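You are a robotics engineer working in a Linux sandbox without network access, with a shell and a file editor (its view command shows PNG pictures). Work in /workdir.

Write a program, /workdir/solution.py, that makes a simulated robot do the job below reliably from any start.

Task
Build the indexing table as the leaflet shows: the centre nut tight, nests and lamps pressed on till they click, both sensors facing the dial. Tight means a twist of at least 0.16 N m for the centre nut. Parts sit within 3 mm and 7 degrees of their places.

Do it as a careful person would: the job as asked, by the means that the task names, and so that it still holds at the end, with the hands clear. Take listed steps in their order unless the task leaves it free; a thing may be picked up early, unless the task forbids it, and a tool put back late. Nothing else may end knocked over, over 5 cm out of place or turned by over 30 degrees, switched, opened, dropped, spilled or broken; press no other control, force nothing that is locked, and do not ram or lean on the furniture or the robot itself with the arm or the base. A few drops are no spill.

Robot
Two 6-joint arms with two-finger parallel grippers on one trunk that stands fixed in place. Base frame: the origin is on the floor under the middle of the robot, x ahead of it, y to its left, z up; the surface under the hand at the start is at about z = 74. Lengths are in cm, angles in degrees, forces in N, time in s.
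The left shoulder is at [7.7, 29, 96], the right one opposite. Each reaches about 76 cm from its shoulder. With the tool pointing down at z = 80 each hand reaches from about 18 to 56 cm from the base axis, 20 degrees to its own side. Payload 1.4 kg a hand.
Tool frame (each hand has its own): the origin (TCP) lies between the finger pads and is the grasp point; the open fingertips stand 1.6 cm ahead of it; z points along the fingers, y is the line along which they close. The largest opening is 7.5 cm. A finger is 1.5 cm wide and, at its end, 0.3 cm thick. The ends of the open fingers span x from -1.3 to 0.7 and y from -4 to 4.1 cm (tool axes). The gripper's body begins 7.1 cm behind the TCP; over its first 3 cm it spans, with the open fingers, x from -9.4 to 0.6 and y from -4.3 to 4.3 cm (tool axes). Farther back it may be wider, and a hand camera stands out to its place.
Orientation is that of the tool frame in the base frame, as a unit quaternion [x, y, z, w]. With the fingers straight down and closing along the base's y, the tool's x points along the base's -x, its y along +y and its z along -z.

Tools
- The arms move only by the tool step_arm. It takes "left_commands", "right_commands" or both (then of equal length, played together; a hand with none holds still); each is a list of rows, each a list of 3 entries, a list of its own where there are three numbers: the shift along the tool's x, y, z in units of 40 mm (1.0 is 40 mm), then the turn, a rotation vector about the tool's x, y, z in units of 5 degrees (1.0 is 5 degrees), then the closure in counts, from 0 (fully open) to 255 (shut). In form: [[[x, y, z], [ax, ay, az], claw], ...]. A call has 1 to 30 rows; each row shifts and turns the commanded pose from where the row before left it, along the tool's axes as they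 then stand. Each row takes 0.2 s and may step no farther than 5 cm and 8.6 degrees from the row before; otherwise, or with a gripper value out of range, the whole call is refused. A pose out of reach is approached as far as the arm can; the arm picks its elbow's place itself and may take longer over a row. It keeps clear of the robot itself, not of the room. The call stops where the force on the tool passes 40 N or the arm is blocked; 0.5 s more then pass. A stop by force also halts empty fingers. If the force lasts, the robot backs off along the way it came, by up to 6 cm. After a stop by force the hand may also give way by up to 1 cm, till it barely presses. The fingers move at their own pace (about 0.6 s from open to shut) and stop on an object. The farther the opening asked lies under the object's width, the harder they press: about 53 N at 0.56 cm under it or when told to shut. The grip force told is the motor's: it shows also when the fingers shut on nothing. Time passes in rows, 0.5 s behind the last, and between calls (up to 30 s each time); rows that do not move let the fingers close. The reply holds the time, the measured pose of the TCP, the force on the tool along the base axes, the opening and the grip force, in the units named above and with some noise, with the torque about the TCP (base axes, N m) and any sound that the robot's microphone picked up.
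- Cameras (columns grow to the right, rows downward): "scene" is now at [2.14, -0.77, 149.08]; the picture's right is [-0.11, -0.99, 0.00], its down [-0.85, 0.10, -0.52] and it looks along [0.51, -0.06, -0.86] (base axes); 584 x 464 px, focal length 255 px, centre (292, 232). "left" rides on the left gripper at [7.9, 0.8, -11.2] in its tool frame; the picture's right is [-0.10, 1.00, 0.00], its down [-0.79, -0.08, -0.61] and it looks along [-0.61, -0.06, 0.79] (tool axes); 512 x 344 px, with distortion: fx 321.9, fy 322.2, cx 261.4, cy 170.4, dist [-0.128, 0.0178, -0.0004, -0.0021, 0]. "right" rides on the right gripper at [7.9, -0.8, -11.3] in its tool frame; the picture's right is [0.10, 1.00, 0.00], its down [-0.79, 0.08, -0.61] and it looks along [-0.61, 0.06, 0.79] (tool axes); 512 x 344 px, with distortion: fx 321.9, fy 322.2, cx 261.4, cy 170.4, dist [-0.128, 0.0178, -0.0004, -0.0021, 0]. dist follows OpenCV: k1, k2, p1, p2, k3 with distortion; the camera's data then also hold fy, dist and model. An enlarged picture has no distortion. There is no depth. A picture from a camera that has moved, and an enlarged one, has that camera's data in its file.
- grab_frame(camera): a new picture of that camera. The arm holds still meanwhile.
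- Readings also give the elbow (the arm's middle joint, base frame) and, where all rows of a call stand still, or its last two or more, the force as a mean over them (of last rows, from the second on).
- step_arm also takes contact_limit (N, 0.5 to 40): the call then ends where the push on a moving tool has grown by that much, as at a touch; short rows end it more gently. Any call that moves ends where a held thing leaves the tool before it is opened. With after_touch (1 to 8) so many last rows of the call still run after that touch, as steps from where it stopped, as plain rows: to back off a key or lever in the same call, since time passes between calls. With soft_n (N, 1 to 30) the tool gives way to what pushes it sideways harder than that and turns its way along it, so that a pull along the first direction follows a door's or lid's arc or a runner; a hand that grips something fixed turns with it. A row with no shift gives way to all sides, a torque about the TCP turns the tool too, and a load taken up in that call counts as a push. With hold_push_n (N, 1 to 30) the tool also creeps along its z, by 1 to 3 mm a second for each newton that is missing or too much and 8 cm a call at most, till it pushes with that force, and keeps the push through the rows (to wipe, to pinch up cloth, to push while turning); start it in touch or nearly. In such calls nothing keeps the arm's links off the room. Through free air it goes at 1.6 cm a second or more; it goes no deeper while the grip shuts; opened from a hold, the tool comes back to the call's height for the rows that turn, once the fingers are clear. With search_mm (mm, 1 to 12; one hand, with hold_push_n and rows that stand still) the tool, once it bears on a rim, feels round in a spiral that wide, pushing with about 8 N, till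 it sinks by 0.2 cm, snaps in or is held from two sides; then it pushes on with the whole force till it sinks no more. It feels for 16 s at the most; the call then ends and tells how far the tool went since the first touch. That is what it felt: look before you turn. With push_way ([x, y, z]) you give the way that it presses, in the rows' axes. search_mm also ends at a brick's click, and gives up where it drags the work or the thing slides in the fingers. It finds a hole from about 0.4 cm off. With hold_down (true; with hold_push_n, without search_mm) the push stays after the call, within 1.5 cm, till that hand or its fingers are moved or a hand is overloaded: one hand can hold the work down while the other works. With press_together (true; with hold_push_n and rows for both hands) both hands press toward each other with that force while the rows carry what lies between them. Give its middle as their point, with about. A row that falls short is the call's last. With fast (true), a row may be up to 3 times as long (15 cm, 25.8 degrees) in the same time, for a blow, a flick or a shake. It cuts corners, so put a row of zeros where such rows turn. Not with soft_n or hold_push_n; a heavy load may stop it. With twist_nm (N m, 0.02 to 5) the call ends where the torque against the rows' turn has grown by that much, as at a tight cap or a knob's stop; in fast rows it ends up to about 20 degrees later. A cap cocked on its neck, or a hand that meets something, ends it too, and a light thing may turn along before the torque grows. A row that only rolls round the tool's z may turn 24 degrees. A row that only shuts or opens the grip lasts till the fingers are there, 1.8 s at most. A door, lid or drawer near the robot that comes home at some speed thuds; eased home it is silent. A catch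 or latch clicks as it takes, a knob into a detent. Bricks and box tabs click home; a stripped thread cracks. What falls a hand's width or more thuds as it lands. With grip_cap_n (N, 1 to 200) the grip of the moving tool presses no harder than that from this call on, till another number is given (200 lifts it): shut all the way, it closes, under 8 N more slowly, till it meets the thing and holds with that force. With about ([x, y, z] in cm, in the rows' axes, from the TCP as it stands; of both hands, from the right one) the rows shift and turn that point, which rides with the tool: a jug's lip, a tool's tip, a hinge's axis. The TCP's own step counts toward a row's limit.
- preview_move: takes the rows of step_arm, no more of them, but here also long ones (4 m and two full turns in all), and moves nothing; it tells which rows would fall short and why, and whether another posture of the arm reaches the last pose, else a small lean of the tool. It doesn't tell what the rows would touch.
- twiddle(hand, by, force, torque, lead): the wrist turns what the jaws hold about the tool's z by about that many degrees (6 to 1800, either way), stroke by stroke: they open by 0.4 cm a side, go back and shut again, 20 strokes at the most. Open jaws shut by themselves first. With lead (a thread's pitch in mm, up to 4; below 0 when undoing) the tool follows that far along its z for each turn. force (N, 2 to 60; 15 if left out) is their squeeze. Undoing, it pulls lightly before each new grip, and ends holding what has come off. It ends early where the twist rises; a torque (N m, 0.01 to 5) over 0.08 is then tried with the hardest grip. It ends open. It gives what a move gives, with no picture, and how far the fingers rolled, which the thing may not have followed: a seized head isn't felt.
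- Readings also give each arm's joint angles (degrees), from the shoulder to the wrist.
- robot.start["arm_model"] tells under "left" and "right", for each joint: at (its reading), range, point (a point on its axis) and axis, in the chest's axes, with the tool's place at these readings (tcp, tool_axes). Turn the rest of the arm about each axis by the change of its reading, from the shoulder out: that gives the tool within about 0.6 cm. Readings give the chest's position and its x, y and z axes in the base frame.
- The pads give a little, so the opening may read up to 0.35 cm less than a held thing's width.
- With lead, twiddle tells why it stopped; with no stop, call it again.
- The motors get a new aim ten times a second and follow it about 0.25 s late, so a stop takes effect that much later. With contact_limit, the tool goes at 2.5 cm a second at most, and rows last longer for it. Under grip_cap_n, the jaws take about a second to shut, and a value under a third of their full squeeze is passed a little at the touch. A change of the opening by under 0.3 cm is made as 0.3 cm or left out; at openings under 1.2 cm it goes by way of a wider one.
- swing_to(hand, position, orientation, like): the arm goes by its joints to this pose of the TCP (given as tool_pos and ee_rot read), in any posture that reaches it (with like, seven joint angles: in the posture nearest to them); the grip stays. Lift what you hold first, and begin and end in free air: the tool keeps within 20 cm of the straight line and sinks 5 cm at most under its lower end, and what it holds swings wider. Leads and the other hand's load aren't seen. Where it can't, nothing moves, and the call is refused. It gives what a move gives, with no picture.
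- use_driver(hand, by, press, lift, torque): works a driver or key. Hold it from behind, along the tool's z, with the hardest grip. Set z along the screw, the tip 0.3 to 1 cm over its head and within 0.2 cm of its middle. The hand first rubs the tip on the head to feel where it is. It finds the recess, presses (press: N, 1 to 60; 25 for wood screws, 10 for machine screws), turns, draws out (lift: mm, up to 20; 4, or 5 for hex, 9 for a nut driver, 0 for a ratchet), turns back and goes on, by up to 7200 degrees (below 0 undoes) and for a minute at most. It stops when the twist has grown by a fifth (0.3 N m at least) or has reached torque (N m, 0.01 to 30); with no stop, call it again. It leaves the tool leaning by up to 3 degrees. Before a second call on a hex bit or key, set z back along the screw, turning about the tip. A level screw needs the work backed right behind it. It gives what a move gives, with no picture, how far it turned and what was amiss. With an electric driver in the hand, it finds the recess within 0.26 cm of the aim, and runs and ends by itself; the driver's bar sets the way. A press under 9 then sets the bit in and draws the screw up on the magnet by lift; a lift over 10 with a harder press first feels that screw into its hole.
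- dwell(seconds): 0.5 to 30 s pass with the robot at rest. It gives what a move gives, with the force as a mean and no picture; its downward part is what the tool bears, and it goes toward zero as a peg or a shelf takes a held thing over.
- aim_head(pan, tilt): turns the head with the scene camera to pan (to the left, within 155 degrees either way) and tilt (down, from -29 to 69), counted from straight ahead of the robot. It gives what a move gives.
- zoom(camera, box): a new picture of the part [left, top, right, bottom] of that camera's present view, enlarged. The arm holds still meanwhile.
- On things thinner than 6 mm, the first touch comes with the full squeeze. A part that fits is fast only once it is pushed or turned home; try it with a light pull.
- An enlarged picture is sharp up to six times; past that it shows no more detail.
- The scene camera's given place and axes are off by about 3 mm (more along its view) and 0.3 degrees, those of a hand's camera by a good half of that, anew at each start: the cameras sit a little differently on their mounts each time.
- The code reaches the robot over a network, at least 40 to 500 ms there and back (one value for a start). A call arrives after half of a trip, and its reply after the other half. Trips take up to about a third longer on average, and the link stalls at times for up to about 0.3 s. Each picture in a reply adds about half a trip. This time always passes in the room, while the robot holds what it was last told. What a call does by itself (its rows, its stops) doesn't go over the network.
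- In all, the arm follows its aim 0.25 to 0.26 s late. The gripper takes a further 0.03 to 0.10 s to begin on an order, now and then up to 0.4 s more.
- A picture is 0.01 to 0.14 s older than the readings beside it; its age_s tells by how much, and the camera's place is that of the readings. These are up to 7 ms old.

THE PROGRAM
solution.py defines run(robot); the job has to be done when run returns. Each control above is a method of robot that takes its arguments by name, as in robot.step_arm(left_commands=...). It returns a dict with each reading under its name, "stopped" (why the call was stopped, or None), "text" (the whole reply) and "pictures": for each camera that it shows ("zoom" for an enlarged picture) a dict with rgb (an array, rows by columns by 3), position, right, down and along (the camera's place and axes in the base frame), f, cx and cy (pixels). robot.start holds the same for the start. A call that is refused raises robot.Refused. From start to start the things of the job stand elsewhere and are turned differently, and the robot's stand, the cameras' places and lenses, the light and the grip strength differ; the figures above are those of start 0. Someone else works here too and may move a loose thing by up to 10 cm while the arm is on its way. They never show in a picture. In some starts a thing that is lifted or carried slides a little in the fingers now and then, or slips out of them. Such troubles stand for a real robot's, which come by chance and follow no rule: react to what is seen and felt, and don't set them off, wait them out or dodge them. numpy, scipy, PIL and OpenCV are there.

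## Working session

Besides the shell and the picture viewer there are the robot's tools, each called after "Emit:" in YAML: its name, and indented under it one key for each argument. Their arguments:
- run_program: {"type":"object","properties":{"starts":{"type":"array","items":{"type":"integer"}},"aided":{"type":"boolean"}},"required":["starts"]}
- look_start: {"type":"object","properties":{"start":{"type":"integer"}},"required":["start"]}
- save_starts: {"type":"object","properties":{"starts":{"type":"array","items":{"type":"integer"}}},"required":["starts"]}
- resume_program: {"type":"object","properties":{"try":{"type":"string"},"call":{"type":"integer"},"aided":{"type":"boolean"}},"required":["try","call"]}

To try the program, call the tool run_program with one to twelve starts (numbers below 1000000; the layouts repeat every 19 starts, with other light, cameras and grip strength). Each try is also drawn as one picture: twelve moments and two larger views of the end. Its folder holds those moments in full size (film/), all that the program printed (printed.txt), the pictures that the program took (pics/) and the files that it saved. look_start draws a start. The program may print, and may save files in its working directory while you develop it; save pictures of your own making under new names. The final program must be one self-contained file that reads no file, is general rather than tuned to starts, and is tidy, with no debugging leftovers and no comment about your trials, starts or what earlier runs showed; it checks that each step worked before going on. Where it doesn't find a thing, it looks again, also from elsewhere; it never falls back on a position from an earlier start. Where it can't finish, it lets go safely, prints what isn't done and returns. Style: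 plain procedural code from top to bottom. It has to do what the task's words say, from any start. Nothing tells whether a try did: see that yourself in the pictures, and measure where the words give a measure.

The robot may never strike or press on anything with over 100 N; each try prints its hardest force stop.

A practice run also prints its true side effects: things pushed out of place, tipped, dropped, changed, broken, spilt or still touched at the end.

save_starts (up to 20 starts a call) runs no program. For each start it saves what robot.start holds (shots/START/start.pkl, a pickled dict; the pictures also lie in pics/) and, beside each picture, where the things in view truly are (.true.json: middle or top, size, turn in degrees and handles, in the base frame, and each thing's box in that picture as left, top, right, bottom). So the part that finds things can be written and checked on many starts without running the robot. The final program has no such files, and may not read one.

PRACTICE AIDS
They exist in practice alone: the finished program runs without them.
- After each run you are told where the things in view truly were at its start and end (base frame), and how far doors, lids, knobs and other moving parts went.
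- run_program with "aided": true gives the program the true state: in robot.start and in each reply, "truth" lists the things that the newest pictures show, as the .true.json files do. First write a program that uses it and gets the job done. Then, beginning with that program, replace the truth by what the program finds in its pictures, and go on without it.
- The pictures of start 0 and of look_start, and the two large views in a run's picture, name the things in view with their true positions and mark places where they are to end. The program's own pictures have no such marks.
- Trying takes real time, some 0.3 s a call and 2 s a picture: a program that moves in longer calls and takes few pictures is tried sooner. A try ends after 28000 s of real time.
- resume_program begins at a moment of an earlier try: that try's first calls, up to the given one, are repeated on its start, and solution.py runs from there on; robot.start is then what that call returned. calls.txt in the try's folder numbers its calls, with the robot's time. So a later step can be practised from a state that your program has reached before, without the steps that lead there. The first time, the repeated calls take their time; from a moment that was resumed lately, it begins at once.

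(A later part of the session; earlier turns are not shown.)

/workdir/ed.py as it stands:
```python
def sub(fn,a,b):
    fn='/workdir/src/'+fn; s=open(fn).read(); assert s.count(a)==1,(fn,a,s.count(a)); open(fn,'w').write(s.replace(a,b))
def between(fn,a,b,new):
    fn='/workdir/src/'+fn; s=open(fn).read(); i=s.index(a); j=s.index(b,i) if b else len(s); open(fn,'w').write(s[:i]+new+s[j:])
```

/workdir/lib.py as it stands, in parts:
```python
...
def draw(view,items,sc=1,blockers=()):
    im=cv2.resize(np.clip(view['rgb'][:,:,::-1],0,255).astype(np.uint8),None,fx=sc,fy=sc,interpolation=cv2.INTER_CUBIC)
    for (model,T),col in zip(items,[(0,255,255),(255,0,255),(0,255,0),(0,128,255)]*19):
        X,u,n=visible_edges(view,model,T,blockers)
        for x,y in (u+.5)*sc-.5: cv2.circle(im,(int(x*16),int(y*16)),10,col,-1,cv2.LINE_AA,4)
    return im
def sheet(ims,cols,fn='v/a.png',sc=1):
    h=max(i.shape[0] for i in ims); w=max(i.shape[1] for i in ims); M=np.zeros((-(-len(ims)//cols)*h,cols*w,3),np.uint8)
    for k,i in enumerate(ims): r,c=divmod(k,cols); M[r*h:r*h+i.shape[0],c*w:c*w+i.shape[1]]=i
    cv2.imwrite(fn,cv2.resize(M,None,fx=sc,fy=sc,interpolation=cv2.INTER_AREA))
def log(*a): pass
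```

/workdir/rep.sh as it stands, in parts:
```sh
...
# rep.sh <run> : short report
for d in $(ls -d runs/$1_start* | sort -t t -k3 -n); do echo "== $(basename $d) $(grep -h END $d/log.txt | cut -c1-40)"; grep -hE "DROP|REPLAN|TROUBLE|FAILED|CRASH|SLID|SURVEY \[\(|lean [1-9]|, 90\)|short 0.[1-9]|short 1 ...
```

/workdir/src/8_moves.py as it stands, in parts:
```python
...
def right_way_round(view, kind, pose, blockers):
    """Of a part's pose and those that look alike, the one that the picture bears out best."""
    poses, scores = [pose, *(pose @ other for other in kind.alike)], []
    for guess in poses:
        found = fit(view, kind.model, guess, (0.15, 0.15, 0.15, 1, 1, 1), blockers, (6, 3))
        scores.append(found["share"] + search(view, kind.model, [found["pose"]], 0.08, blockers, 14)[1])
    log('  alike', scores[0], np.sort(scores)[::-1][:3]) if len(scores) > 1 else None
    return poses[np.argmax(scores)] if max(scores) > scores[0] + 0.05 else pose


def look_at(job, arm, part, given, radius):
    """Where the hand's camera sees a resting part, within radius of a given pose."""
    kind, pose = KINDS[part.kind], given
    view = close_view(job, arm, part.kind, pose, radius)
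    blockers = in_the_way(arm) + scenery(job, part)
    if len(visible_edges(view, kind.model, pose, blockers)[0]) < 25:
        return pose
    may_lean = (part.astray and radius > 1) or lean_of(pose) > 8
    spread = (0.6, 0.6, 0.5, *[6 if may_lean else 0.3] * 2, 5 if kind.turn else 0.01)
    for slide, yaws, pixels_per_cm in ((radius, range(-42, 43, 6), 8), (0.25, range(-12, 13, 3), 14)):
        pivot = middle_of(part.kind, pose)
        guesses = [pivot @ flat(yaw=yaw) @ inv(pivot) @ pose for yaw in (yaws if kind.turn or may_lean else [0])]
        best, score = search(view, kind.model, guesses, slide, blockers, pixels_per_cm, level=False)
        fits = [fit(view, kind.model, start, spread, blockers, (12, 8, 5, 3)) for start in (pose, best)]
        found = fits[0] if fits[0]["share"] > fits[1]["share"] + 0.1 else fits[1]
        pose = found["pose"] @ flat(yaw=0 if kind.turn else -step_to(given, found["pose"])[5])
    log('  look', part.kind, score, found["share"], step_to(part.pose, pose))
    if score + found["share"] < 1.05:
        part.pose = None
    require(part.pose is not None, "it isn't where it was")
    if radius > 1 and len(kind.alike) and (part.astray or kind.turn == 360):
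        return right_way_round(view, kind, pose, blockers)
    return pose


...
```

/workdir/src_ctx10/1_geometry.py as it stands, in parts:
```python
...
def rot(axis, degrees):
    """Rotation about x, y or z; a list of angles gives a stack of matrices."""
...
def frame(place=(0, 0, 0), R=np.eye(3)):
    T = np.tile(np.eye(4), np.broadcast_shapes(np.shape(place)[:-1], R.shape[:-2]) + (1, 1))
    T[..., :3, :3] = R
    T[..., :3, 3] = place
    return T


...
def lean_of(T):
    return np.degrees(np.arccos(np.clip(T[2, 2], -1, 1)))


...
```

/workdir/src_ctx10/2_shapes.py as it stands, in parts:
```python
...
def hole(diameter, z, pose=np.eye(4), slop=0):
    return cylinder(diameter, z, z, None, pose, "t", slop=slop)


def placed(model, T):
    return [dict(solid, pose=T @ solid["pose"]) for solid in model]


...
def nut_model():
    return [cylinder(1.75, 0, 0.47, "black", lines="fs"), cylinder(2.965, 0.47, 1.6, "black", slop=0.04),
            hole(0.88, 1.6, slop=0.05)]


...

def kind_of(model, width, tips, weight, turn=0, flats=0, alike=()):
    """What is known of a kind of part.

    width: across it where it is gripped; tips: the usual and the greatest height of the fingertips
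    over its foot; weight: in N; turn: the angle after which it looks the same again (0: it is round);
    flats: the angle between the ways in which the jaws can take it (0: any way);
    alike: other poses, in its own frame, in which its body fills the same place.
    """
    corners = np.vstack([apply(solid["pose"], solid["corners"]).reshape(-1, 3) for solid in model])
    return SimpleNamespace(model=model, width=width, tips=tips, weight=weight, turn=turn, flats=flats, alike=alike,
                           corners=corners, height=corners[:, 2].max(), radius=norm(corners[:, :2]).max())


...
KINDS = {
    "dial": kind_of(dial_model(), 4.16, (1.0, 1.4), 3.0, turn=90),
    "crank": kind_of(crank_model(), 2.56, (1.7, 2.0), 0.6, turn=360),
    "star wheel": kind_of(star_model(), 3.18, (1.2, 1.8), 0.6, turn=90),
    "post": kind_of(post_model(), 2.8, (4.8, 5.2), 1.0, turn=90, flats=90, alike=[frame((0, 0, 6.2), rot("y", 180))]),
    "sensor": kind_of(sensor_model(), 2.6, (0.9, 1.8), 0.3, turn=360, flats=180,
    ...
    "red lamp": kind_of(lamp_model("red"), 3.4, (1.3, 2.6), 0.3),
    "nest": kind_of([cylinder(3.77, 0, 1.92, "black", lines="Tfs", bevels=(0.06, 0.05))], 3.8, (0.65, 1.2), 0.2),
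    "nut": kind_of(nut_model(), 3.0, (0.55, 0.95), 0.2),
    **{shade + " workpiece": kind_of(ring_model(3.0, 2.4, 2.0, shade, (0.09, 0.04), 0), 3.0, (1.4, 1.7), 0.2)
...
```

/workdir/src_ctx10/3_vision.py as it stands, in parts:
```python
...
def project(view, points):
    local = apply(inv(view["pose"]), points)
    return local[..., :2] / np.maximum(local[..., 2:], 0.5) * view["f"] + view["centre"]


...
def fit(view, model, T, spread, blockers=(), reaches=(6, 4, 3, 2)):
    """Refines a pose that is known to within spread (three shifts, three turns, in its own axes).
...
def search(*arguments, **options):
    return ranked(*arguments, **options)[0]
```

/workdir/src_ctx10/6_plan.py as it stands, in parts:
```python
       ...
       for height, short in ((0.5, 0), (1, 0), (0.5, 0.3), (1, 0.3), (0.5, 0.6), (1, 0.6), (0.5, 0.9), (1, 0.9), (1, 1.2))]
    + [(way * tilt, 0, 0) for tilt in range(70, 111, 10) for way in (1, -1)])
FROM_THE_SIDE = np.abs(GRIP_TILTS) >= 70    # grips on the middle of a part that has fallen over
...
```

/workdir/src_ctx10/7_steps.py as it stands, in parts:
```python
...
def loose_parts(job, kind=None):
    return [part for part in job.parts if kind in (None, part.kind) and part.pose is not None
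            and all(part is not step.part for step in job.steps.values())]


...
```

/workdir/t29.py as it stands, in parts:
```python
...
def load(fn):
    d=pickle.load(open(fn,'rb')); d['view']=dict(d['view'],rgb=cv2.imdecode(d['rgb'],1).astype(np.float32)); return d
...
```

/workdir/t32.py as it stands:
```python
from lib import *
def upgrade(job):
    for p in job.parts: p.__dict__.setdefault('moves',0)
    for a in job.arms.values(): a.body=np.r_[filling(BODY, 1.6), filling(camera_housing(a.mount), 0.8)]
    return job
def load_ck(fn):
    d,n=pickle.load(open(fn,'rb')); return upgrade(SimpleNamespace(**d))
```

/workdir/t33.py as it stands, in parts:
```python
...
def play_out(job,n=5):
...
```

View /workdir/v/a.png

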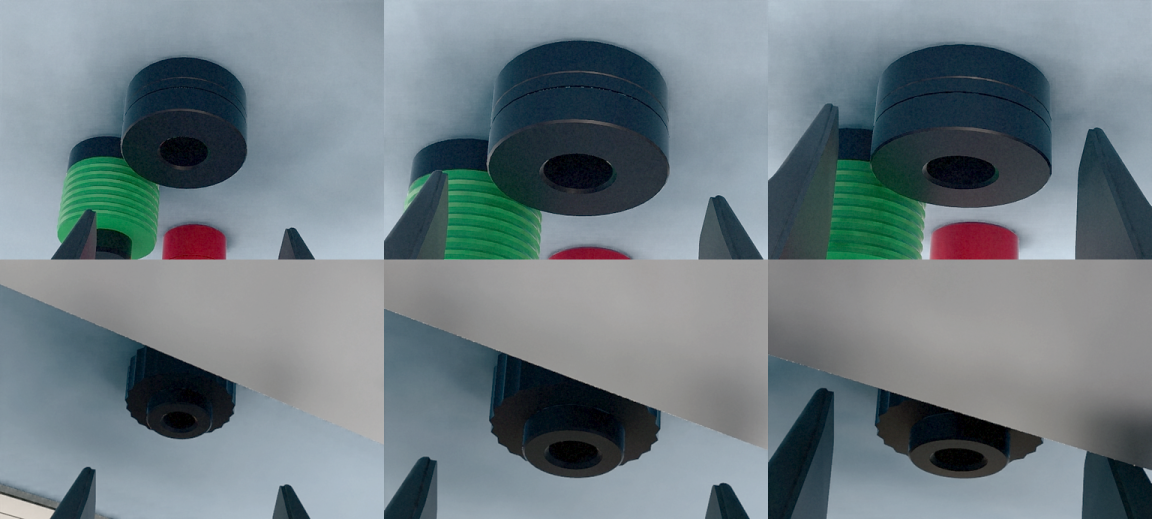

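```bash
cd /workdir && python3 - <<'E'
from ed import *
sub('2_shapes.py','''def kind_of(model, width, tips, weight, turn=0, flats=0, alike=()):''','''def upturned(height):
    return frame((0, 0, height), rot("y", 180))


def kind_of(model, width, tips, weight, turn=0, flats=0, alike=(), marks=()):''')
sub('2_shapes.py','''    alike: other poses, in its own frame, in which its body fills the same place.
''','''    alike: other poses, in its own frame, in which its body fills the same place; marks: faint edges
    that tell these apart from close by.
''')
sub('2_shapes.py','''alike=alike,
                           corners=corners,''','''alike=alike,
                           marks=list(marks), corners=corners,''')
sub('2_shapes.py','alike=[frame((0, 0, 6.2), rot("y", 180))]','alike=[upturned(6.2)]')
sub('2_shapes.py','''3.8, (0.65, 1.2), 0.2),
    "nut": kind_of(nut_model(), 3.0, (0.55, 0.95), 0.2),''','''3.8, (0.65, 1.2), 0.2,
                    alike=[upturned(1.92)], marks=[hole(3.15, 1.92, slop=0.05), hole(1.45, 0, upturned(0), 0.05)]),
    "nut": kind_of(nut_model(), 3.0, (0.55, 0.95), 0.2, alike=[upturned(1.6)], marks=[hole(0.88, 0, upturned(0), 0.05)]),''')
E
cat > t43.py <<'E'
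from lib import *
import re,sys
def looks(run,name):
    L=open(f'/workdir/runs/{run}/log.txt').readlines(); first=False
    for i,l in enumerate(L):
        if 'CARRY' in l: first=True
        if first and re.search(r'\]   look '+name,l):
            first=False
            fs=[x for x in L[max(0,i-4):i] if ' fit ' in x]
            if not fs: continue
            ps=[pickle.load(open(f'/workdir/runs/{run}/f/%03d.pkl'%int(x.split()[3]),'rb')) for x in fs[-2:]]
            p=ps[-1] if len(ps)<2 or float(fs[-2].split('share ')[1].split()[0])<=float(fs[-1].split('share ')[1].split()[0])+.1 else ps[-2]
            yield int(l[1:].split()[0]),dict(p['view'],rgb=cv2.imdecode(p['rgb'],1).astype(np.float32)),p['pose'],p['blockers']
def scores(view,kind,pose,blockers,sp=(0.15,0.15,0.15,1,1,1),reach=(6,3)):
    model=kind.model+kind.marks; out=[]
    for guess in [pose,*(pose@o for o in kind.alike)]:
        found=fit(view,model,guess,sp,blockers,reach)
        out.append((found['share']+search(view,model,[found['pose']],0.08,blockers,14)[1],found['pose']))
    return out
if __name__=='__main__':
    name=sys.argv[1]; rows=[]; ims=[]
    for d in sorted(glob.glob('runs/03[56]_start*')):
        run=d.split('/')[1]
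        for c,view,pose,bl in looks(run,name):
            s=scores(view,KINDS[name],pose,bl); rows.append((s[0][0]-max(x[0] for x in s[1:]),run,c,s[0][0],lean_of(pose),view,s))
    rows.sort(key=lambda r:r[0]); print(len(rows),np.percentile([r[0] for r in rows],[5,25,50,75]))
    for r in rows[:9]:
        print('%.2f %s %d %.2f lean %.0f'%r[:5]); v=dict(r[5],rgb=255*(r[5]['rgb']/255)**.6)
        ims.append(draw(v,[(KINDS[name].model+KINDS[name].marks,r[6][0][1])]))
    sheet(ims,3,sc=.7)
E
python3 t43.py nest
```

```text
125 [-0.06  0.06  0.14  0.22]
-0.51 036_start46 1319 1.46 lean 0
-0.46 036_start46 926 1.44 lean 0
-0.46 036_start46 1058 1.47 lean 0
-0.12 036_start44 541 1.63 lean 0
-0.09 035_start20 496 1.45 lean 0
-0.08 035_start26 520 1.56 lean 0
-0.06 036_start49 481 1.47 lean 0
-0.05 035_start20 531 1.48 lean 0
-0.04 035_start33 382 1.61 lean 0
```

View /workdir/v/a.png

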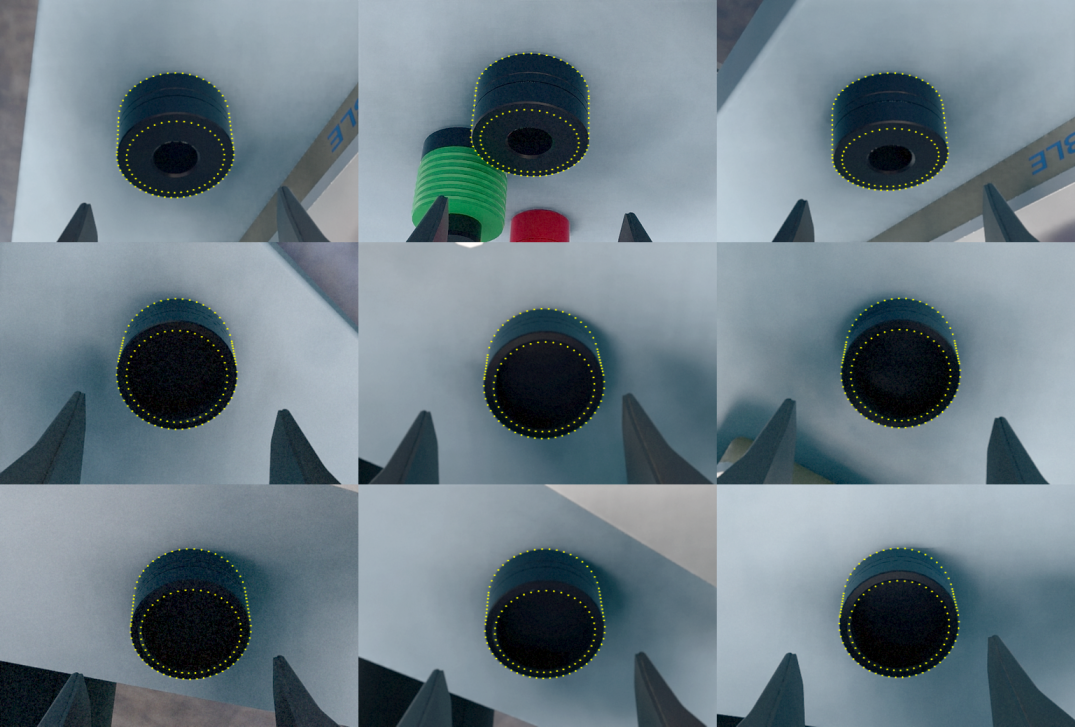

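```bash
cd /workdir && cat > t44.py <<'E'
from t43 import *
name=sys.argv[1]; rows=[]
K=KINDS[name]; marks=[hole({'nest':1.45,'nut':0.88}[name], 0, upturned(0), 0.05)]
for d in sorted(glob.glob('runs/03[56]_start*')):
    run=d.split('/')[1]
    for c,view,pose,bl in looks(run,name):
        out=[]
        for g in (pose,pose@K.alike[0]):
            f=fit(view,K.model,g,(0.15,0.15,0.15,1,1,1),bl,(6,3)); s=search(view,K.model,[f['pose']],0.08,bl,14)[1]
            m=fit(view,marks,f['pose'],(0.05,0.05,0.05,.1,.1,.1),bl,(3,2)); ms=search(view,marks,[f['pose']],0.08,bl,14)[1]
            out+= [f['share']+s,m['share'],m['count'],ms]
        rows.append((run,c,lean_of(pose),np.array(out)))
rows.sort(key=lambda r:-r[3][7])
for r in rows[:10]: print(r[0],r[1],round(r[2]),r[3])
print(np.percentile([r[3] for r in rows],[5,50,95],axis=0))
rows.sort(key=lambda r:r[3][0]-r[3][4])
for r in rows[:5]: print(r[0],r[1],round(r[2]),r[3])
for r in rows:
    if r[2]>20: print('lying',r[0],r[1],round(r[2]),r[3])
E
python3 t44.py nest; python3 t44.py nut
```

```text
035_start73 664 0 [ 1.98  0.    0.    0.    1.97  0.26 23.    0.31]
036_start46 1058 0 [ 2.03  0.    0.    0.    1.97  1.   23.    0.27]
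036_start46 1319 0 [ 2.11  0.    0.    0.    2.04  1.   23.    0.25]
036_start46 926 0 [ 2.01  0.    0.    0.    1.96  1.   23.    0.24]
036_start41 607 0 [ 2.19  0.    0.    0.    2.08  0.04 23.    0.21]
036_start38 619 0 [ 2.13  0.    0.    0.    2.02  0.04 23.    0.11]
036_start38 601 0 [ 2.08  0.    0.    0.    2.    0.13 23.    0.11]
036_start40 53 0 [ 2.07  0.    0.    0.    1.95  0.   23.    0.1 ]
036_start38 613 0 [ 2.11  0.    0.    0.    1.97  0.   23.    0.09]
036_start38 607 0 [ 2.12  0.    0.    0.    2.    0.   23.    0.08]
[[ 1.87  0.    0.    0.    1.78  0.   23.    0.01]
 [ 2.06  0.    0.    0.    1.99  0.   23.    0.02]
 [ 2.18  0.    0.    0.    2.08  0.21 23.    0.11]]
035_start26 520 0 [ 1.93  0.    0.    0.    1.95  0.   23.    0.04]
035_start20 496 0 [ 1.82  0.    0.    0.    1.84  0.   23.    0.01]
035_start29 478 0 [ 1.91  0.    0.    0.    1.93  0.04 23.    0.02]
036_start49 684 0 [ 1.76  0.    0.    0.    1.77  0.17 23.    0.02]
036_start50 785 0 [ 2.06  0.    0.    0.    2.07  0.   23.    0.02]
lying 036_start49 657 91 [2.01 0.   0.   0.   2.02 0.   0.   0.  ]
036_start46 375 0 [ 1.72  0.    0.    0.    1.11  1.   17.    0.46]
036_start40 397 0 [ 1.65  0.    0.    0.    0.93  1.   17.    0.3 ]
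036_start55 375 29 [ 1.3   0.    0.    0.    0.92  0.71 17.    0.29]
035_start29 231 0 [ 1.94  0.    0.    0.    1.11  1.   17.    0.27]
035_start21 234 0 [ 1.82  0.    0.    0.    0.95  1.   17.    0.27]
035_start24 197 0 [ 1.95  0.    0.    0.    1.13  1.   17.    0.26]
035_start26 220 0 [ 1.96  0.    0.    0.    1.28  1.   17.    0.26]
035_start34 235 0 [ 1.65  0.    0.    0.    0.92  1.   17.    0.25]
035_start21 521 1 [ 1.79  0.    0.    0.    0.89  1.   17.    0.25]
035_start73 253 0 [ 1.89  0.    0.    0.    1.05  1.   17.    0.24]
[[ 1.52  0.    0.    0.    0.77  0.3  17.    0.06]
 [ 1.79  0.    0.    0.    1.04  0.94 17.    0.17]
 [ 1.95  0.    0.    0.    1.2   1.   17.    0.29]]
036_start55 375 29 [ 1.3   0.    0.    0.    0.92  0.71 17.    0.29]
036_start55 509 0 [ 1.72  0.    0.    0.    1.16  0.35 17.    0.06]
036_start44 295 0 [ 1.79  0.    0.    0.    1.2   0.88 17.    0.12]
035_start32 254 0 [ 1.58  0.    0.    0.    0.98  0.65 17.    0.14]
036_start46 375 0 [ 1.72  0.    0.    0.    1.11  1.   17.    0.46]
lying 036_start55 375 29 [ 1.3   0.    0.    0.    0.92  0.71 17.    0.29]
```

```bash
cd /workdir && python3 - <<'E'
from ed import *
sub('2_shapes.py','''alike=[upturned(1.92)], marks=[hole(3.15, 1.92, slop=0.05), hole(1.45, 0, upturned(0), 0.05)]),
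    "nut": kind_of(nut_model(), 3.0, (0.55, 0.95), 0.2, alike=[upturned(1.6)], marks=[hole(0.88, 0, upturned(0), 0.05)]),''',
'''alike=[upturned(1.92)], marks=[hole(1.45, 0, upturned(0), 0.05)]),
    "nut": kind_of(nut_model(), 3.0, (0.55, 0.95), 0.2, alike=[upturned(2.07)]),''')
sub('2_shapes.py','''            hole(0.88, 1.6, slop=0.05)]''','''            hole(0.88, 1.6, slop=0.05), hole(0.88, 0, upturned(0), 0.05)]''')
sub('2_shapes.py','''def upturned(height):
    return frame((0, 0, height), rot("y", 180))


''','')
sub('2_shapes.py','''def placed(model, T):''','''def upturned(height):
    return frame((0, 0, height), rot("y", 180))


def placed(model, T):''')
sub('2_shapes.py','marks: faint edges\n    that tell these apart from close by.','marks: small edges\n    that tell these apart from close by.')
sub('8_moves.py','''        scores.append(found["share"] + search(view, kind.model, [found["pose"]], 0.08, blockers, 14)[1])
''','''        marks = fit(view, kind.marks, found["pose"], (0.05, 0.05, 0.05, 0.1, 0.1, 0.1), blockers, (3, 2))
        scores.append(found["share"] + search(view, kind.model, [found["pose"]], 0.08, blockers, 14)[1]
                      + (marks["share"] - 0.5 if marks["count"] else 0))
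''')
E
cat > t45.py <<'E'
from t43 import *
import lib
S=[]
lib.log=lambda *a:S.append(a)
for name in sys.argv[1:]:
    rows=[]
    for d in sorted(glob.glob('runs/03[56]_start*')):
        run=d.split('/')[1]
        for c,view,pose,bl in looks(run,name):
            p=right_way_round(view,KINDS[name],pose,bl); a=S[-1]; best=a[2][0] if a[2][0]!=a[1] else a[2][1]
            rows.append((a[1]-best,run,c,a[1],lean_of(pose)))
    rows.sort(); print(name,len(rows),np.percentile([r[0] for r in rows],[10,50]))
    for r in rows[:8]: print('   %.2f %s %d %.2f lean %.0f'%r)
E
python3 t45.py nest nut post
```

```text
nest 125 [0.44 0.57]
   -0.44 036_start46 926 2.01 lean 0
   -0.44 036_start46 1058 2.03 lean 0
   -0.43 036_start46 1319 2.11 lean 0
   -0.00 036_start49 657 2.01 lean 91
   0.12 035_start32 522 2.01 lean 0
   0.25 035_start73 664 1.98 lean 0
   0.27 035_start29 546 2.02 lean 0
   0.32 036_start49 684 1.76 lean 0
nut 42 [0.07 0.42]
   -0.23 036_start55 287 1.40 lean 0
   -0.05 036_start55 453 1.75 lean 0
   0.01 036_start55 509 1.72 lean 0
   0.04 036_start55 566 1.86 lean 0
   0.07 036_start55 343 1.75 lean 0
   0.14 036_start55 375 1.30 lean 29
   0.27 035_start20 240 1.52 lean 0
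   0.30 036_start50 400 1.62 lean 1
post 50 [0.2  0.43]
   -0.08 036_start48 1168 1.64 lean 90
   -0.04 035_start23 825 1.73 lean 89
   -0.04 035_start73 873 1.24 lean 0
   0.02 036_start40 1110 1.31 lean 0
   0.18 036_start41 891 1.79 lean 95
   0.20 035_start23 804 1.76 lean 90
   0.29 036_start41 853 1.38 lean 0
   0.36 035_start29 750 1.75 lean 0
```

```bash
cd /workdir && cat > t46.py <<'E'
from t43 import *
K=KINDS['nut']; ims=[]
for run,cs in (('036_start55',(287,343,375,453,509,566)),('035_start20',(240,)),('036_start50',(400,))):
  for c,view,pose,bl in looks(run,'nut'):
    if c in cs:
        v=dict(view,rgb=255*(view['rgb']/255)**.6); out=[]
        for g in (pose,pose@K.alike[0]):
            f=fit(view,K.model,g,(0.15,0.15,0.15,1,1,1),bl,(6,3)); im=draw(v,[(K.model,f['pose'])],blockers=bl)
            m=project(view,f['pose'][:3,3]).astype(int); im=np.pad(im,((150,150),(150,150),(0,0)))[m[1]+60:m[1]+270,m[0]+40:m[0]+260]
            ims.append(im); out+=[f['share'],f['count'],search(view,K.model,[f['pose']],0.08,bl,14)[1]]
        print(c,np.array(out),pose[:3,3])
sheet(ims,6,sc=.9)
E
python3 t46.py
```

```text
287 [ 0.63 60.    0.77  0.86 87.    0.77] [61.1  -2.15 73.58]
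343 [  0.9   88.     0.85   0.9  119.     0.78] [31.68 -4.72 73.81]
375 [  0.8   88.     0.5    0.67 119.     0.49] [39.45 -1.71 82.02]
453 [  0.85  88.     0.89   0.91 119.     0.89] [30.57 -5.3  73.68]
509 [  0.83  88.     0.89   0.88 119.     0.83] [30.73 -5.67 73.84]
566 [  0.91  88.     0.95   0.92 119.     0.9 ] [30.96 -4.97 73.84]
240 [  0.79  89.     0.73   0.6  120.     0.65] [61.71 22.75 73.63]
400 [  0.83  88.     0.79   0.62 119.     0.7 ] [38.73  8.12 76.66]
```

View /workdir/v/a.png

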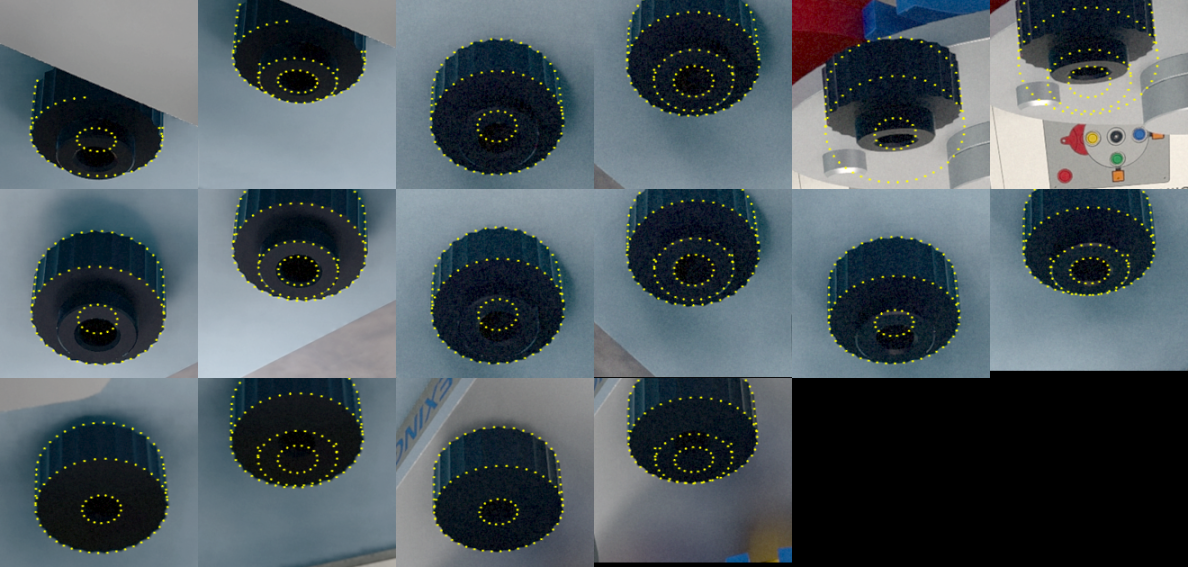

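```bash
cd /workdir && python3 - <<'E'
from ed import *
sub('2_shapes.py','''alike=[upturned(2.07)]),''','''alike=[upturned(2.07)],
                   marks=[hole(size, 0, upturned(0), 0.03) for size in (0.88, 1.78)]),''')
E
python3 t45.py nut; sed -i 's/rows\[:8\]/rows[:14]/' t45.py; python3 t45.py sensor
```

```text
nut 42 [-0.22  0.66]
   -0.59 036_start55 287 1.40 lean 0
   -0.44 036_start55 566 1.86 lean 0
   -0.38 036_start55 509 1.72 lean 0
   -0.37 036_start55 453 1.75 lean 0
   -0.25 036_start55 343 1.75 lean 0
   0.05 036_start55 375 1.30 lean 29
   0.28 036_start49 254 1.84 lean 0
   0.40 035_start26 220 1.96 lean 0
sensor 59 [0. 0.]
   -0.29 036_start41 1077 1.55 lean 90
   -0.14 036_start38 1051 1.75 lean 93
   -0.05 036_start41 1050 1.57 lean 91
   -0.05 036_start56 971 1.73 lean 90
   -0.03 035_start28 57 1.45 lean 0
   0.00 035_start20 843 1.74 lean 0
   0.00 035_start20 868 1.83 lean 0
   0.00 035_start20 895 2.00 lean 0
   0.00 035_start20 900 1.84 lean 0
   0.00 035_start20 929 1.80 lean 0
   0.00 035_start23 852 1.82 lean 0
   0.00 035_start23 873 1.74 lean 0
   0.00 035_start23 906 1.90 lean 0
   0.00 035_start24 716 1.75 lean 0
```

```bash
cd /workdir && python3 - <<'E'
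from ed import *
sub('8_moves.py','''(part.astray or kind.turn == 360):''','''(part.astray or part.kind != "post"):''')
sub('6_plan.py','range(70, 111, 10)','range(70, 151, 10)')
E
cat t33.py
```

```text
from t32 import *
from t31 import load_survey
def show(pl):
    if not np.isfinite(pl.cost): return 'inf'
    return f'{pl.part.kind} {pl.arm.hand} tilt {GRIP_TILTS[pl.choice[1]]} h {GRIP_HEIGHTS[pl.choice[1]]} short {GRIP_SHORTS[pl.choice[1]]} cost {pl.cost:.1f} -> '+('seat' if pl.spot is None else f'{pl.spot[:3,3]} axis {pl.spot[:3,2]}')
def play_out(job,n=5):
    st=next_step(job)
    for _ in range(n):
        t0=time.time()
        try: pl=next_plan(job,st)
        except RuntimeError as e: print('  FAIL',e); return
        print('  %.0fs'%(time.time()-t0),show(pl)); pl.part.moves+=1
        if pl.spot is None: return
        else: pl.part.pose=pl.spot; pl.part.astray=lean_of(pl.spot)>40
if __name__=='__main__':
    for fn in ('032_start2/ck_far_post','032_start16/ck_tall_bush','032_start35/ck_tall_bush','032_start16/ck_nest_for_red'):
        print(fn); play_out(load_ck(f'runs/{fn}.pkl'))
    for fn in ('032_start19/survey817','032_start25/survey761'):
        job,view=load_survey(f'runs/{fn}.pkl'); print(fn)
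        for p in job.parts: p.moves=0
        find_parts(job,view,True); play_out(job)
```

```bash
cd /workdir && cat > t47.py <<'E'
from t33 import *
for run in ('035_start20','035_start23','035_start73','035_start29'):
  for ck,kind,h in (('centre_nut','nut',1.6),('nest_for_red','nest',1.92)):
    job=load_ck(f'runs/{run}/ck_{ck}.pkl'); p=loose_parts(job,kind)[0]; p.pose=p.pose@upturned(h); p.astray=True
    print(run,kind,p.pose[:3,3]); play_out(job)
E
python3 t47.py
```

```text
035_start20 nut [61.7  22.57 75.6 ]
  33s nut left tilt -130.0 h 0.0 short 0.0 cost 19.2 -> [38.57 53.43 75.5 ] axis [-0.71  0.71  0.  ]
  4s nut left tilt 55.0 h 0.0 short 0.0 cost 8.5 -> [30. 11. 74.] axis [0. 0. 1.]
  0s nut left tilt 5.0 h 0.0 short 0.0 cost 0.6 -> seat
035_start20 nest [60.84  1.83 75.92]
  FAIL no hand gets at it
035_start23 nut [63.75 -6.15 75.6 ]
  32s nut right tilt -130.0 h 0.0 short 0.0 cost 20.8 -> [ 37.43 -54.57  75.5 ] axis [0.71 0.71 0.  ]
  3s nut right tilt 57.0 h 1.0 short 0.0 cost 11.0 -> [32.  0. 74.] axis [0. 0. 1.]
  0s nut right tilt 15.0 h 0.0 short 0.0 cost 0.9 -> seat
035_start23 nest [65.28  2.41 75.92]
  34s nest left tilt -130.0 h 0.0 short 0.0 cost 18.7 -> [37.32 54.68 75.9 ] axis [ 0.71 -0.71  0.  ]
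  4s nest left tilt 57.0 h 0.5 short 0.0 cost 10.5 -> [32.  0. 74.] axis [0. 0. 1.]
  1s nest right tilt 0.0 h 0.0 short 0.0 cost 0.0 -> seat
035_start73 nut [55.   56.41 75.6 ]
  36s nut left tilt -130.0 h 0.0 short 0.0 cost 21.4 -> [37.43 54.57 75.5 ] axis [ 0.71 -0.71  0.  ]
  4s nut left tilt -90.0 h 0.0 short 0.0 cost 12.3 -> [38.8 54.  75.5] axis [-1.  0.  0.]
  3s nut left tilt -35.0 h 0.0 short 0.0 cost 9.9 -> [38. 54. 74.] axis [0. 0. 1.]
  0s nut left tilt 20.0 h 0.0 short 0.0 cost 1.2 -> seat
035_start73 nest [70.21  0.38 75.92]
  FAIL no hand gets at it
035_start29 nut [34.92 18.78 75.6 ]
  33s nut right tilt -130.0 h 0.0 short 0.0 cost 16.5 -> [ 37.43 -54.57  75.5 ] axis [0.71 0.71 0.  ]
  3s nut right tilt 50.0 h 0.0 short 0.0 cost 8.9 -> [ 38. -54.  74.] axis [0. 0. 1.]
  0s nut right tilt 20.0 h 0.0 short 0.0 cost 1.1 -> seat
035_start29 nest [ 68.62 -34.04  75.92]
  37s nest right tilt -130.0 h 0.0 short 0.0 cost 15.3 -> [ 37.32 -54.68  75.9 ] axis [0.71 0.71 0.  ]
  3s nest right tilt 55.0 h 0.0 short 0.0 cost 7.3 -> [32.  0. 74.] axis [0. 0. 1.]
  0s nest right tilt 0.0 h 0.0 short 0.0 cost 0.0 -> seat
```

```bash
cd /workdir && for s in 40 46 56 48; do echo "== $s"; grep -hE "DROP|TROUBLE|SURVEY \[\(|FAILED" runs/036_start$s/log.txt | sed 's/array//g; s/  */ /g' | cut -c1-140 | awk '!/SURVEY/ || NR>0' | tail -22 | head -16; done
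```

```text
== 40
[742 1077] DROP nest [ 61.73 -25.27 78.42]
[744 1079] TROUBLE nest for yellow it slipped out of the fingers (injected)
[758 1086] SURVEY [('nest', ([ 62.08, -24.7 , 74. ]), False)]
[817 1163] DROP nest [ 64.82 -21.36 79.54]
[820 1167] TROUBLE nest for red it slipped out of the fingers (injected)
[834 1174] SURVEY [('nest', ([ 60.6 , -21.67, 74. ]), False)]
[1050 1470] DROP post [36.39 0.66 76.71]
[1053 1472] TROUBLE far post it slipped out of the fingers (injected)
[1067 1482] SURVEY [('post', None, True)]
[1138 1714] TROUBLE left post no hand gets at it
[1152 1730] SURVEY [('post', None, True)]
[1162 1867] TROUBLE left post no hand gets at it
[1174 1877] SURVEY [('post', None, True)]
[1184 2011] TROUBLE left post no hand gets at it
[1196 2020] SURVEY [('post', None, True)]
[1206 2147] TROUBLE left post no hand gets at it
== 46
[1026 1800] TROUBLE nest for yellow it doesn't go on
[1054 1833] SURVEY [('nest', ([50.65, -1.91, 81.58]), True)]
[1288 2378] TROUBLE nest for yellow it doesn't go on
[1333 2444] DROP nest [40.15 -3.19 84.39]
[1335 2446] TROUBLE nest for yellow it slipped out of the fingers (injected)
[1350 2455] SURVEY [('nest', ([37.4 , -5.4 , 76.87]), True)]
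[1436 2580] TROUBLE nest for yellow the jaws don't get round it
[1646 2935] DROP yellow workpiece [45.81 -3.09 85.15]
[1649 2939] TROUBLE yellow workpiece it slipped out of the fingers (injected)
[1666 2950] SURVEY [('yellow workpiece', None, True)]
[1688 3001] TROUBLE yellow workpiece it is not in sight
[1702 3004] SURVEY [('yellow workpiece', None, True)]
[1724 3055] TROUBLE yellow workpiece it is not in sight
[1738 3058] SURVEY [('yellow workpiece', None, True)]
[1759 3107] TROUBLE yellow workpiece it is not in sight
[1773 3110] SURVEY [('yellow workpiece', None, True)]
== 56
[304 441] TROUBLE centre nut it slipped out of the fingers
[319 448] SURVEY [('nut', ([41. , 16.77, 83.64]), True)]
[949 1378] DROP sensor [46.1 32.73 82.27]
[952 1382] TROUBLE left sensor it slipped out of the fingers (injected)
[967 1388] SURVEY [('sensor', ([39.17, 34.34, 76.19]), True)]
[1011 1492] DROP sensor [29.24 -6.39 80.95]
[1014 1495] TROUBLE left sensor it slipped out of the fingers (injected)
[1030 1503] SURVEY [('sensor', None, True)]
[1049 1547] TROUBLE left sensor it is not in sight
[1063 1549] SURVEY [('sensor', None, True)]
[1082 1593] TROUBLE left sensor it is not in sight
[1096 1594] SURVEY [('sensor', None, True)]
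[1115 1638] TROUBLE left sensor it is not in sight
[1129 1640] SURVEY [('sensor', None, True)]
[1148 1683] TROUBLE left sensor it is not in sight
[1162 1685] SURVEY [('sensor', None, True)]
== 48
[222 260] SURVEY [('star wheel', ([45.39, 20.32, 74. ]), False)]
[240 286] DROP star wheel [43.92 14.74 80.5 ]
[243 289] TROUBLE star wheel it slipped out of the fingers (injected)
[258 295] SURVEY [('star wheel', ([42.9 , 17.24, 75.65]), True)]
[834 1136] DROP yellow workpiece [ 55.48 -27.8 79.37]
[837 1140] TROUBLE yellow workpiece it slipped out of the fingers (injected)
[852 1147] SURVEY [('yellow workpiece', ([ 55.14, -25.9 , 74. ]), False)]
[968 1311] DROP post [53. 2.14 87.68]
[970 1313] TROUBLE far post it slipped out of the fingers (injected)
[985 1320] SURVEY [('green workpiece', None, True), ('post', ([52.72, 1.28, 83.61]), True)]
[1007 1394] TROUBLE green workpiece it is not in sight
[1021 1396] SURVEY [('green workpiece', None, True)]
[1030 1423] TROUBLE green workpiece it isn't where it was
[1046 1431] SURVEY [('green workpiece', ([50.87, 2.02, 82.65]), True), ('post', ([63.65, 0. , 75.49]), True)]
[1168 1657] TROUBLE left post no hand gets at it
[1184 1688] TROUBLE left post no hand gets at it
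```

```bash
cd /workdir && grep -h "CARRY.*-> (" runs/035_start*/log.txt | sed 's/array//g; s/  */ /g' | cut -d' ' -f4- | cut -c1-130 | sort | awk '{print}' | head -60; grep -c CARRY runs/035_start*/log.txt | tr '\n' ' '
```

```text
blue workpiece -> (([31., 0.]), 0) right tilt 0.0 short 0.0 cost 1.5 from [ 50.96 -38.48 74. ] lean 0
crank -> (([ 36., -39.]), 0) right tilt 50.0 short 0.0 cost 5.495 from [ 72.04 -18.18 74. ] lean 0
crank -> (([ 36., -39.]), 0) right tilt 50.0 short 0.0 cost 5.825 from [ 72.47 -17.5 74. ] lean 0
green lamp -> (([ 30., -17.]), 0) left tilt 30.0 short 0.0 cost 2.389 from [62.02 12.08 74. ] lean 0
green lamp -> (([ 38., -54.]), 0) right tilt 45.0 short 0.0 cost 3.969 from [ 69.47 -21.54 74. ] lean 0
green lamp -> (([32., -4.]), 0) right tilt 30.0 short 0.0 cost 3.589 from [60.61 -4.26 74. ] lean 0
nest -> (([32., -9.]), 0) right tilt 0.0 short 0.0 cost 1.722 from [ 47.64 -16.02 74. ] lean 0
nest -> (([32., 0.]), 0) left tilt 45.0 short 0.0 cost 3.831 from [65.28 2.41 74. ] lean 0
nest -> (([35., -6.]), 0) right tilt 48.0 short 0.0 cost 7.279 from [69.03 -6.36 74. ] lean 0
nest -> (([36., 1.]), 0) right tilt 20.0 short 0.0 cost 2.714 from [ 58.14 -18.59 74. ] lean 0
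nest -> (([36., 1.]), 0) right tilt 40.0 short 0.0 cost 3.866 from [ 67.78 -16.52 74. ] lean 0
nest -> (([36., 1.]), 0) right tilt 57.0 short 0.9 cost 18.871 from [70.21 0.38 74. ] lean 0
post -> (([32., 0.]), 0) left tilt 0.0 short 0.0 cost 4.649 from [35.07 40.27 74. ] lean 0
post -> (([32., 0.]), 0) left tilt 0.0 short 0.0 cost 4.649 from [40.26 33.14 74. ] lean 0
post -> (([32., 0.]), 0) left tilt 45.0 short 0.0 cost 7.942 from [67.91 47.15 74. ] lean 0
post -> (([36., 1.]), 0) left tilt 63.0 short 0.0 cost 7.037 from [70.25 52.4 74. ] lean 0
post -> (([48.55, 27.45]), 90) left tilt -90.0 short 0.0 cost 10.304 from [35.98 39.05 75.44] lean 90
red lamp -> (([ 38., -54.]), 0) right tilt 50.0 short 0.0 cost 4.729 from [ 73.07 -28.58 74. ] lean 0
red lamp -> (([ 38., -54.]), 0) right tilt 50.0 short 0.0 cost 5.289 from [ 74.78 -27.26 74. ] lean 0
red lamp -> (([36., -7.]), 0) right tilt 61.5 short 0.9 cost 33.646 from [ 79.47 -25.64 74. ] lean 0
red lamp -> (([37., 6.]), 0) right tilt 63.0 short 0.9 cost 33.567 from [ 79.13 -27.12 74. ] lean 0
red workpiece -> (([31., 0.]), 0) right tilt 50.0 short 0.0 cost 4.184 from [ 70.29 -16.87 74. ] lean 0
sensor -> (([31., 0.]), 0) left tilt -10.0 short 0.0 cost 4.466 from [55.09 54.84 74. ] lean 0
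sensor -> (([31., 0.]), 0) left tilt -20.0 short 0.0 cost 6.046 from [56.14 55.65 74. ] lean 0
sensor -> (([32., 15.]), 0) left tilt 0.0 short 0.0 cost 3.252 from [34.44 18.3 74. ] lean 0
sensor -> (([33., -3.]), 0) right tilt 50.0 short 0.0 cost 12.837 from [68.81 0.38 74. ] lean 0
sensor -> (([33., -3.]), 0) right tilt 50.0 short 0.0 cost 15.081 from [68.8 0.23 74. ] lean 0
sensor -> (([33., -3.]), 0) right tilt 50.0 short 0.0 cost 9.875 from [68.82 0.38 74. ] lean 0
sensor -> (([38., 54.]), 0) left tilt -10.0 short 0.0 cost 3.917 from [53.57 52.52 74. ] lean 0
sensor -> (([38., 54.]), 0) left tilt 15.0 short 0.0 cost 2.769 from [58.54 29.85 74. ] lean 0
sensor -> (([38., 54.]), 0) left tilt 37.5 short 0.0 cost 3.836 from [63.45 44.69 74. ] lean 0
sensor -> (([38., 54.]), 0) left tilt 58.5 short 0.0 cost 15.639 from [69.55 0.63 74. ] lean 0
runs/035_start20/log.txt:24 runs/035_start21/log.txt:8 runs/035_start23/log.txt:25 runs/035_start24/log.txt:21 runs/035_start26/log.txt:21 runs/035_start28/log.txt:28 runs/035_start29/log.txt:22 runs/035_start32/log.txt:24 runs/035_start33/log.txt:22 runs/035_start34/log.txt:23 runs/035_start54/log.txt:3 runs/035_start73/log.txt:26 
```

```bash
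cd /workdir && for s in 44 49; do echo "== $s"; grep -hE "DROP|TROUBLE|SURVEY \[\(|FAILED|CARRY.*workpiece|SEATED.*workpiece|still.*workpiece 0.[0-6]|HOME.*workpiece" runs/036_start$s/log.txt | sed 's/array//g; s/  */ /g' | cut -c1-150 | awk '/workpiece/' | head -50; done
```

```text
== 44
[677 916] CARRY blue workpiece -> blue workpiece right tilt 15.0 short 0.0 cost 0.222 from [ 32.47 -43.42 74. ] lean 0
[703 953] HOME blue workpiece 0 [-0.03 -0. -0.14 -0.02 0.02 0.06]
[708 956] SEATED blue workpiece [ 0.03 0.01 -0.02 0.09 -0.09 -0. ] 1.0 86
[708 956] CARRY green workpiece -> green workpiece right tilt 40.0 short 0.0 cost 2.675 from [ 69.7 -45.43 74. ] lean 0
[743 1001] HOME green workpiece 0 [-0.01 0.07 -0.1 0.07 -0.22 0.07]
[748 1004] SEATED green workpiece [ 0.05 -0.01 -0.02 0.16 0.42 0. ] 1.0 86
[748 1004] CARRY yellow workpiece -> yellow workpiece right tilt 0.0 short 0.0 cost 0.0 from [ 39.29 -39.52 74. ] lean 0
[764 1023] DROP yellow workpiece [ 46.58 -15.51 85.9 ]
[766 1025] TROUBLE yellow workpiece it slipped out of the fingers (injected)
[781 1031] SURVEY [('yellow workpiece', ([ 45.73, -19.31, 79.41]), True)]
[781 1031] CARRY yellow workpiece -> (([ 38.85, -53.15]), 90) right tilt 90.0 short 0.0 cost 12.358 from [ 45.73 -19.31 79.41] lean 92
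[785 1043] CARRY yellow workpiece -> (([ 38.85, -53.15]), 90) right tilt 90.0 short 0.0 cost 12.404 from [ 45.52 -19.86 79.59] lean 96
[790 1051] CARRY yellow workpiece -> (([ 38.85, -53.15]), 90) right tilt 100.0 short 0.0 cost 12.347 from [ 45.46 -20.07 79.73] lean 99
[817 1086] CARRY yellow workpiece -> yellow workpiece right tilt -40.0 short 0.0 cost 4.07 from [ 38.79 -53.15 75.34] lean 90
[843 1129] HOME yellow workpiece 0 [-0.18 0.06 -0.34 -0.22 0.61 0.12]
[848 1132] SEATED yellow workpiece [-0.01 -0.05 -0.02 0.06 -0.12 -0. ] 0.64 86
[848 1132] CARRY red workpiece -> red workpiece right tilt 0.0 short 0.0 cost 0.0 from [ 49.41 -43.88 73.99] lean 0
[874 1169] HOME red workpiece 0 [ 0.06 -0.07 -0.2 -0.29 -0.19 -0.13]
[879 1172] SEATED red workpiece [-0.03 -0. -0.01 -0.08 -0.08 -0. ] 1.0 86
[1235 1708] still yellow workpiece 0.349 86
[1235 1708] SURVEY [('yellow workpiece', ([ 45.96, -11.99, 84.98]), True)]
[1235 1708] CARRY yellow workpiece -> yellow workpiece right tilt -30.0 short 0.0 cost 3.012 from [ 45.96 -11.99 84.98] lean 86
[1259 1751] HOME yellow workpiece 0 [-0.02 0.03 -0.04 0.07 0.18 0.18]
[1266 1759] SEATED yellow workpiece [-0.01 0.02 0. -0.07 -0.11 -0. ] 0.814 86
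[1280 1765] still yellow workpiece 0.698 86
== 49
[718 1075] CARRY blue workpiece -> blue workpiece right tilt 30.0 short 0.0 cost 0.89 from [ 62.11 -26.93 74. ] lean 0
[741 1110] DROP blue workpiece [46.79 7.26 86.45]
[744 1113] TROUBLE blue workpiece it slipped out of the fingers (injected)
[758 1121] SURVEY [('blue workpiece', ([40.68, 4.56, 83.14]), True)]
[758 1121] CARRY blue workpiece -> blue workpiece left tilt -35.0 short 0.0 cost 3.719 from [40.68 4.56 83.14] lean 89
[783 1170] HOME blue workpiece 0 [ 0. 0.03 0.16 0.14 0.17 -0.01]
[788 1173] SEATED blue workpiece [ 0.04 -0.01 -0.09 0.04 0.17 -0. ] 0.75 72
[788 1173] CARRY green workpiece -> green workpiece right tilt 30.0 short 0.0 cost 1.043 from [ 57.62 -45.97 73.99] lean 0
[818 1220] HOME green workpiece 0 [ 0.08 -0.03 -0.19 -0. -0.14 0.03]
[823 1224] SEATED green workpiece [ 0.04 0.03 -0.01 -0.15 0.15 -0. ] 0.988 86
[823 1224] CARRY yellow workpiece -> yellow workpiece right tilt 15.0 short 0.0 cost 0.279 from [ 40.69 -40.59 74. ] lean 0
[850 1263] HOME yellow workpiece 0 [ 0.01 0.02 -0.19 0.12 -0.07 0.11]
[857 1271] SEATED yellow workpiece [-0.01 0.05 -0.01 -0.17 0.04 -0. ] 1.0 86
[857 1271] CARRY red workpiece -> red workpiece right tilt 15.0 short 0.0 cost 0.222 from [ 47.54 -45.89 73.99] lean 0
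[886 1313] HOME red workpiece 0 [ 0.02 0.01 -0.18 0.03 0.01 0.04]
[891 1317] SEATED red workpiece [-0.08 -0.02 -0.02 0.1 -0.12 0. ] 1.0 86
[1146 1669] still blue workpiece 0.616 86
[1146 1669] SURVEY [('blue workpiece', ([46.54, 7.24, 83.87]), True)]
[1146 1669] CARRY blue workpiece -> blue workpiece left tilt 10.0 short 0.0 cost 1.17 from [46.54 7.24 83.87] lean 18
[1149 1678] CARRY blue workpiece -> blue workpiece left tilt 10.0 short 0.0 cost 2.087 from [46.31 6.96 83.35] lean 20
[1176 1714] HOME blue workpiece 0 [ 0.15 0.11 0.01 0.43 -0.32 -0.01]
[1181 1717] SEATED blue workpiece [ 0.02 -0.02 -0.06 -0.01 0.19 -0. ] 0.791 86
[1193 1724] still blue workpiece 0.651 86
[1193 1724] SURVEY [('blue workpiece', ([46.57, 7.25, 83.87]), True)]
[1193 1724] CARRY blue workpiece -> blue workpiece left tilt 10.0 short 0.0 cost 1.159 from [46.57 7.25 83.87] lean 18
[1196 1733] TROUBLE blue workpiece it isn't where it was
[1209 1740] SURVEY [('blue workpiece', ([46.57, 7.25, 83.87]), True)]
[1209 1740] CARRY blue workpiece -> blue workpiece left tilt 20.0 short 0.0 cost 1.512 from [46.57 7.25 83.87] lean 18
[1212 1751] TROUBLE blue workpiece it isn't where it was
[1225 1759] SURVEY [('blue workpiece', ([46.57, 7.25, 83.87]), True)]
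[1225 1759] CARRY blue workpiece -> blue workpiece left tilt -10.0 short 0.0 cost 2.191 from [46.57 7.25 83.87] lean 18
[1228 1768] CARRY blue workpiece -> blue workpiece left tilt -10.0 short 0.0 cost 2.208 from [46.87 7.31 83.74] lean 24
[1231 1771] CARRY blue workpiece -> blue workpiece left tilt 35.0 short 0.0 cost 1.544 from [46.89 7.38 83.78] lean 29
[1234 1778] TROUBLE blue workpiece it isn't where it was
[1247 1787] SURVEY [('blue workpiece', ([46.57, 7.25, 83.87]), True)]
[1247 1787] CARRY blue workpiece -> blue workpiece left tilt -10.0 short 0.0 cost 2.209 from [46.57 7.25 83.87] lean 18
[1286 1854] HOME blue workpiece 2 [ 0.05 -0.01 0.16 0.06 0.1 0.07]
[1291 1857] SEATED blue workpiece [ 0.03 0. -0.06 0.28 0.23 0. ] 0.826 86
[1303 1866] still blue workpiece 0.628 86
[1303 1866] SURVEY [('blue workpiece', ([46.73, 7.21, 83.86]), True)]
[1303 1866] CARRY blue workpiece -> blue workpiece left tilt 0.0 short 0.0 cost 2.334 from [46.73 7.21 83.86] lean 18
[1306 1875] CARRY blue workpiece -> blue workpiece left tilt -10.0 short 0.0 cost 1.084 from [46.22 7.33 84.02] lean 19
[1388 2022] TROUBLE blue workpiece it doesn't go on
[1412 2047] SURVEY [('blue workpiece', ([32.9, 0.8, 74. ]), False)]
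[1412 2047] CARRY blue workpiece -> blue workpiece left tilt 0.0 short 0.0 cost 1.528 from [32.9 0.8 74. ] lean 0
[1431 2075] DROP blue workpiece [47.14 7.11 85.83]
[1433 2077] TROUBLE blue workpiece it slipped out of the fingers (injected)
[1447 2086] SURVEY [('blue workpiece', ([46.78, 7.2 , 83.85]), True)]
[1447 2086] CARRY blue workpiece -> blue workpiece left tilt 10.0 short 0.0 cost 2.553 from [46.78 7.2 83.85] lean 18
[1450 2096] TROUBLE blue workpiece it isn't where it was
```

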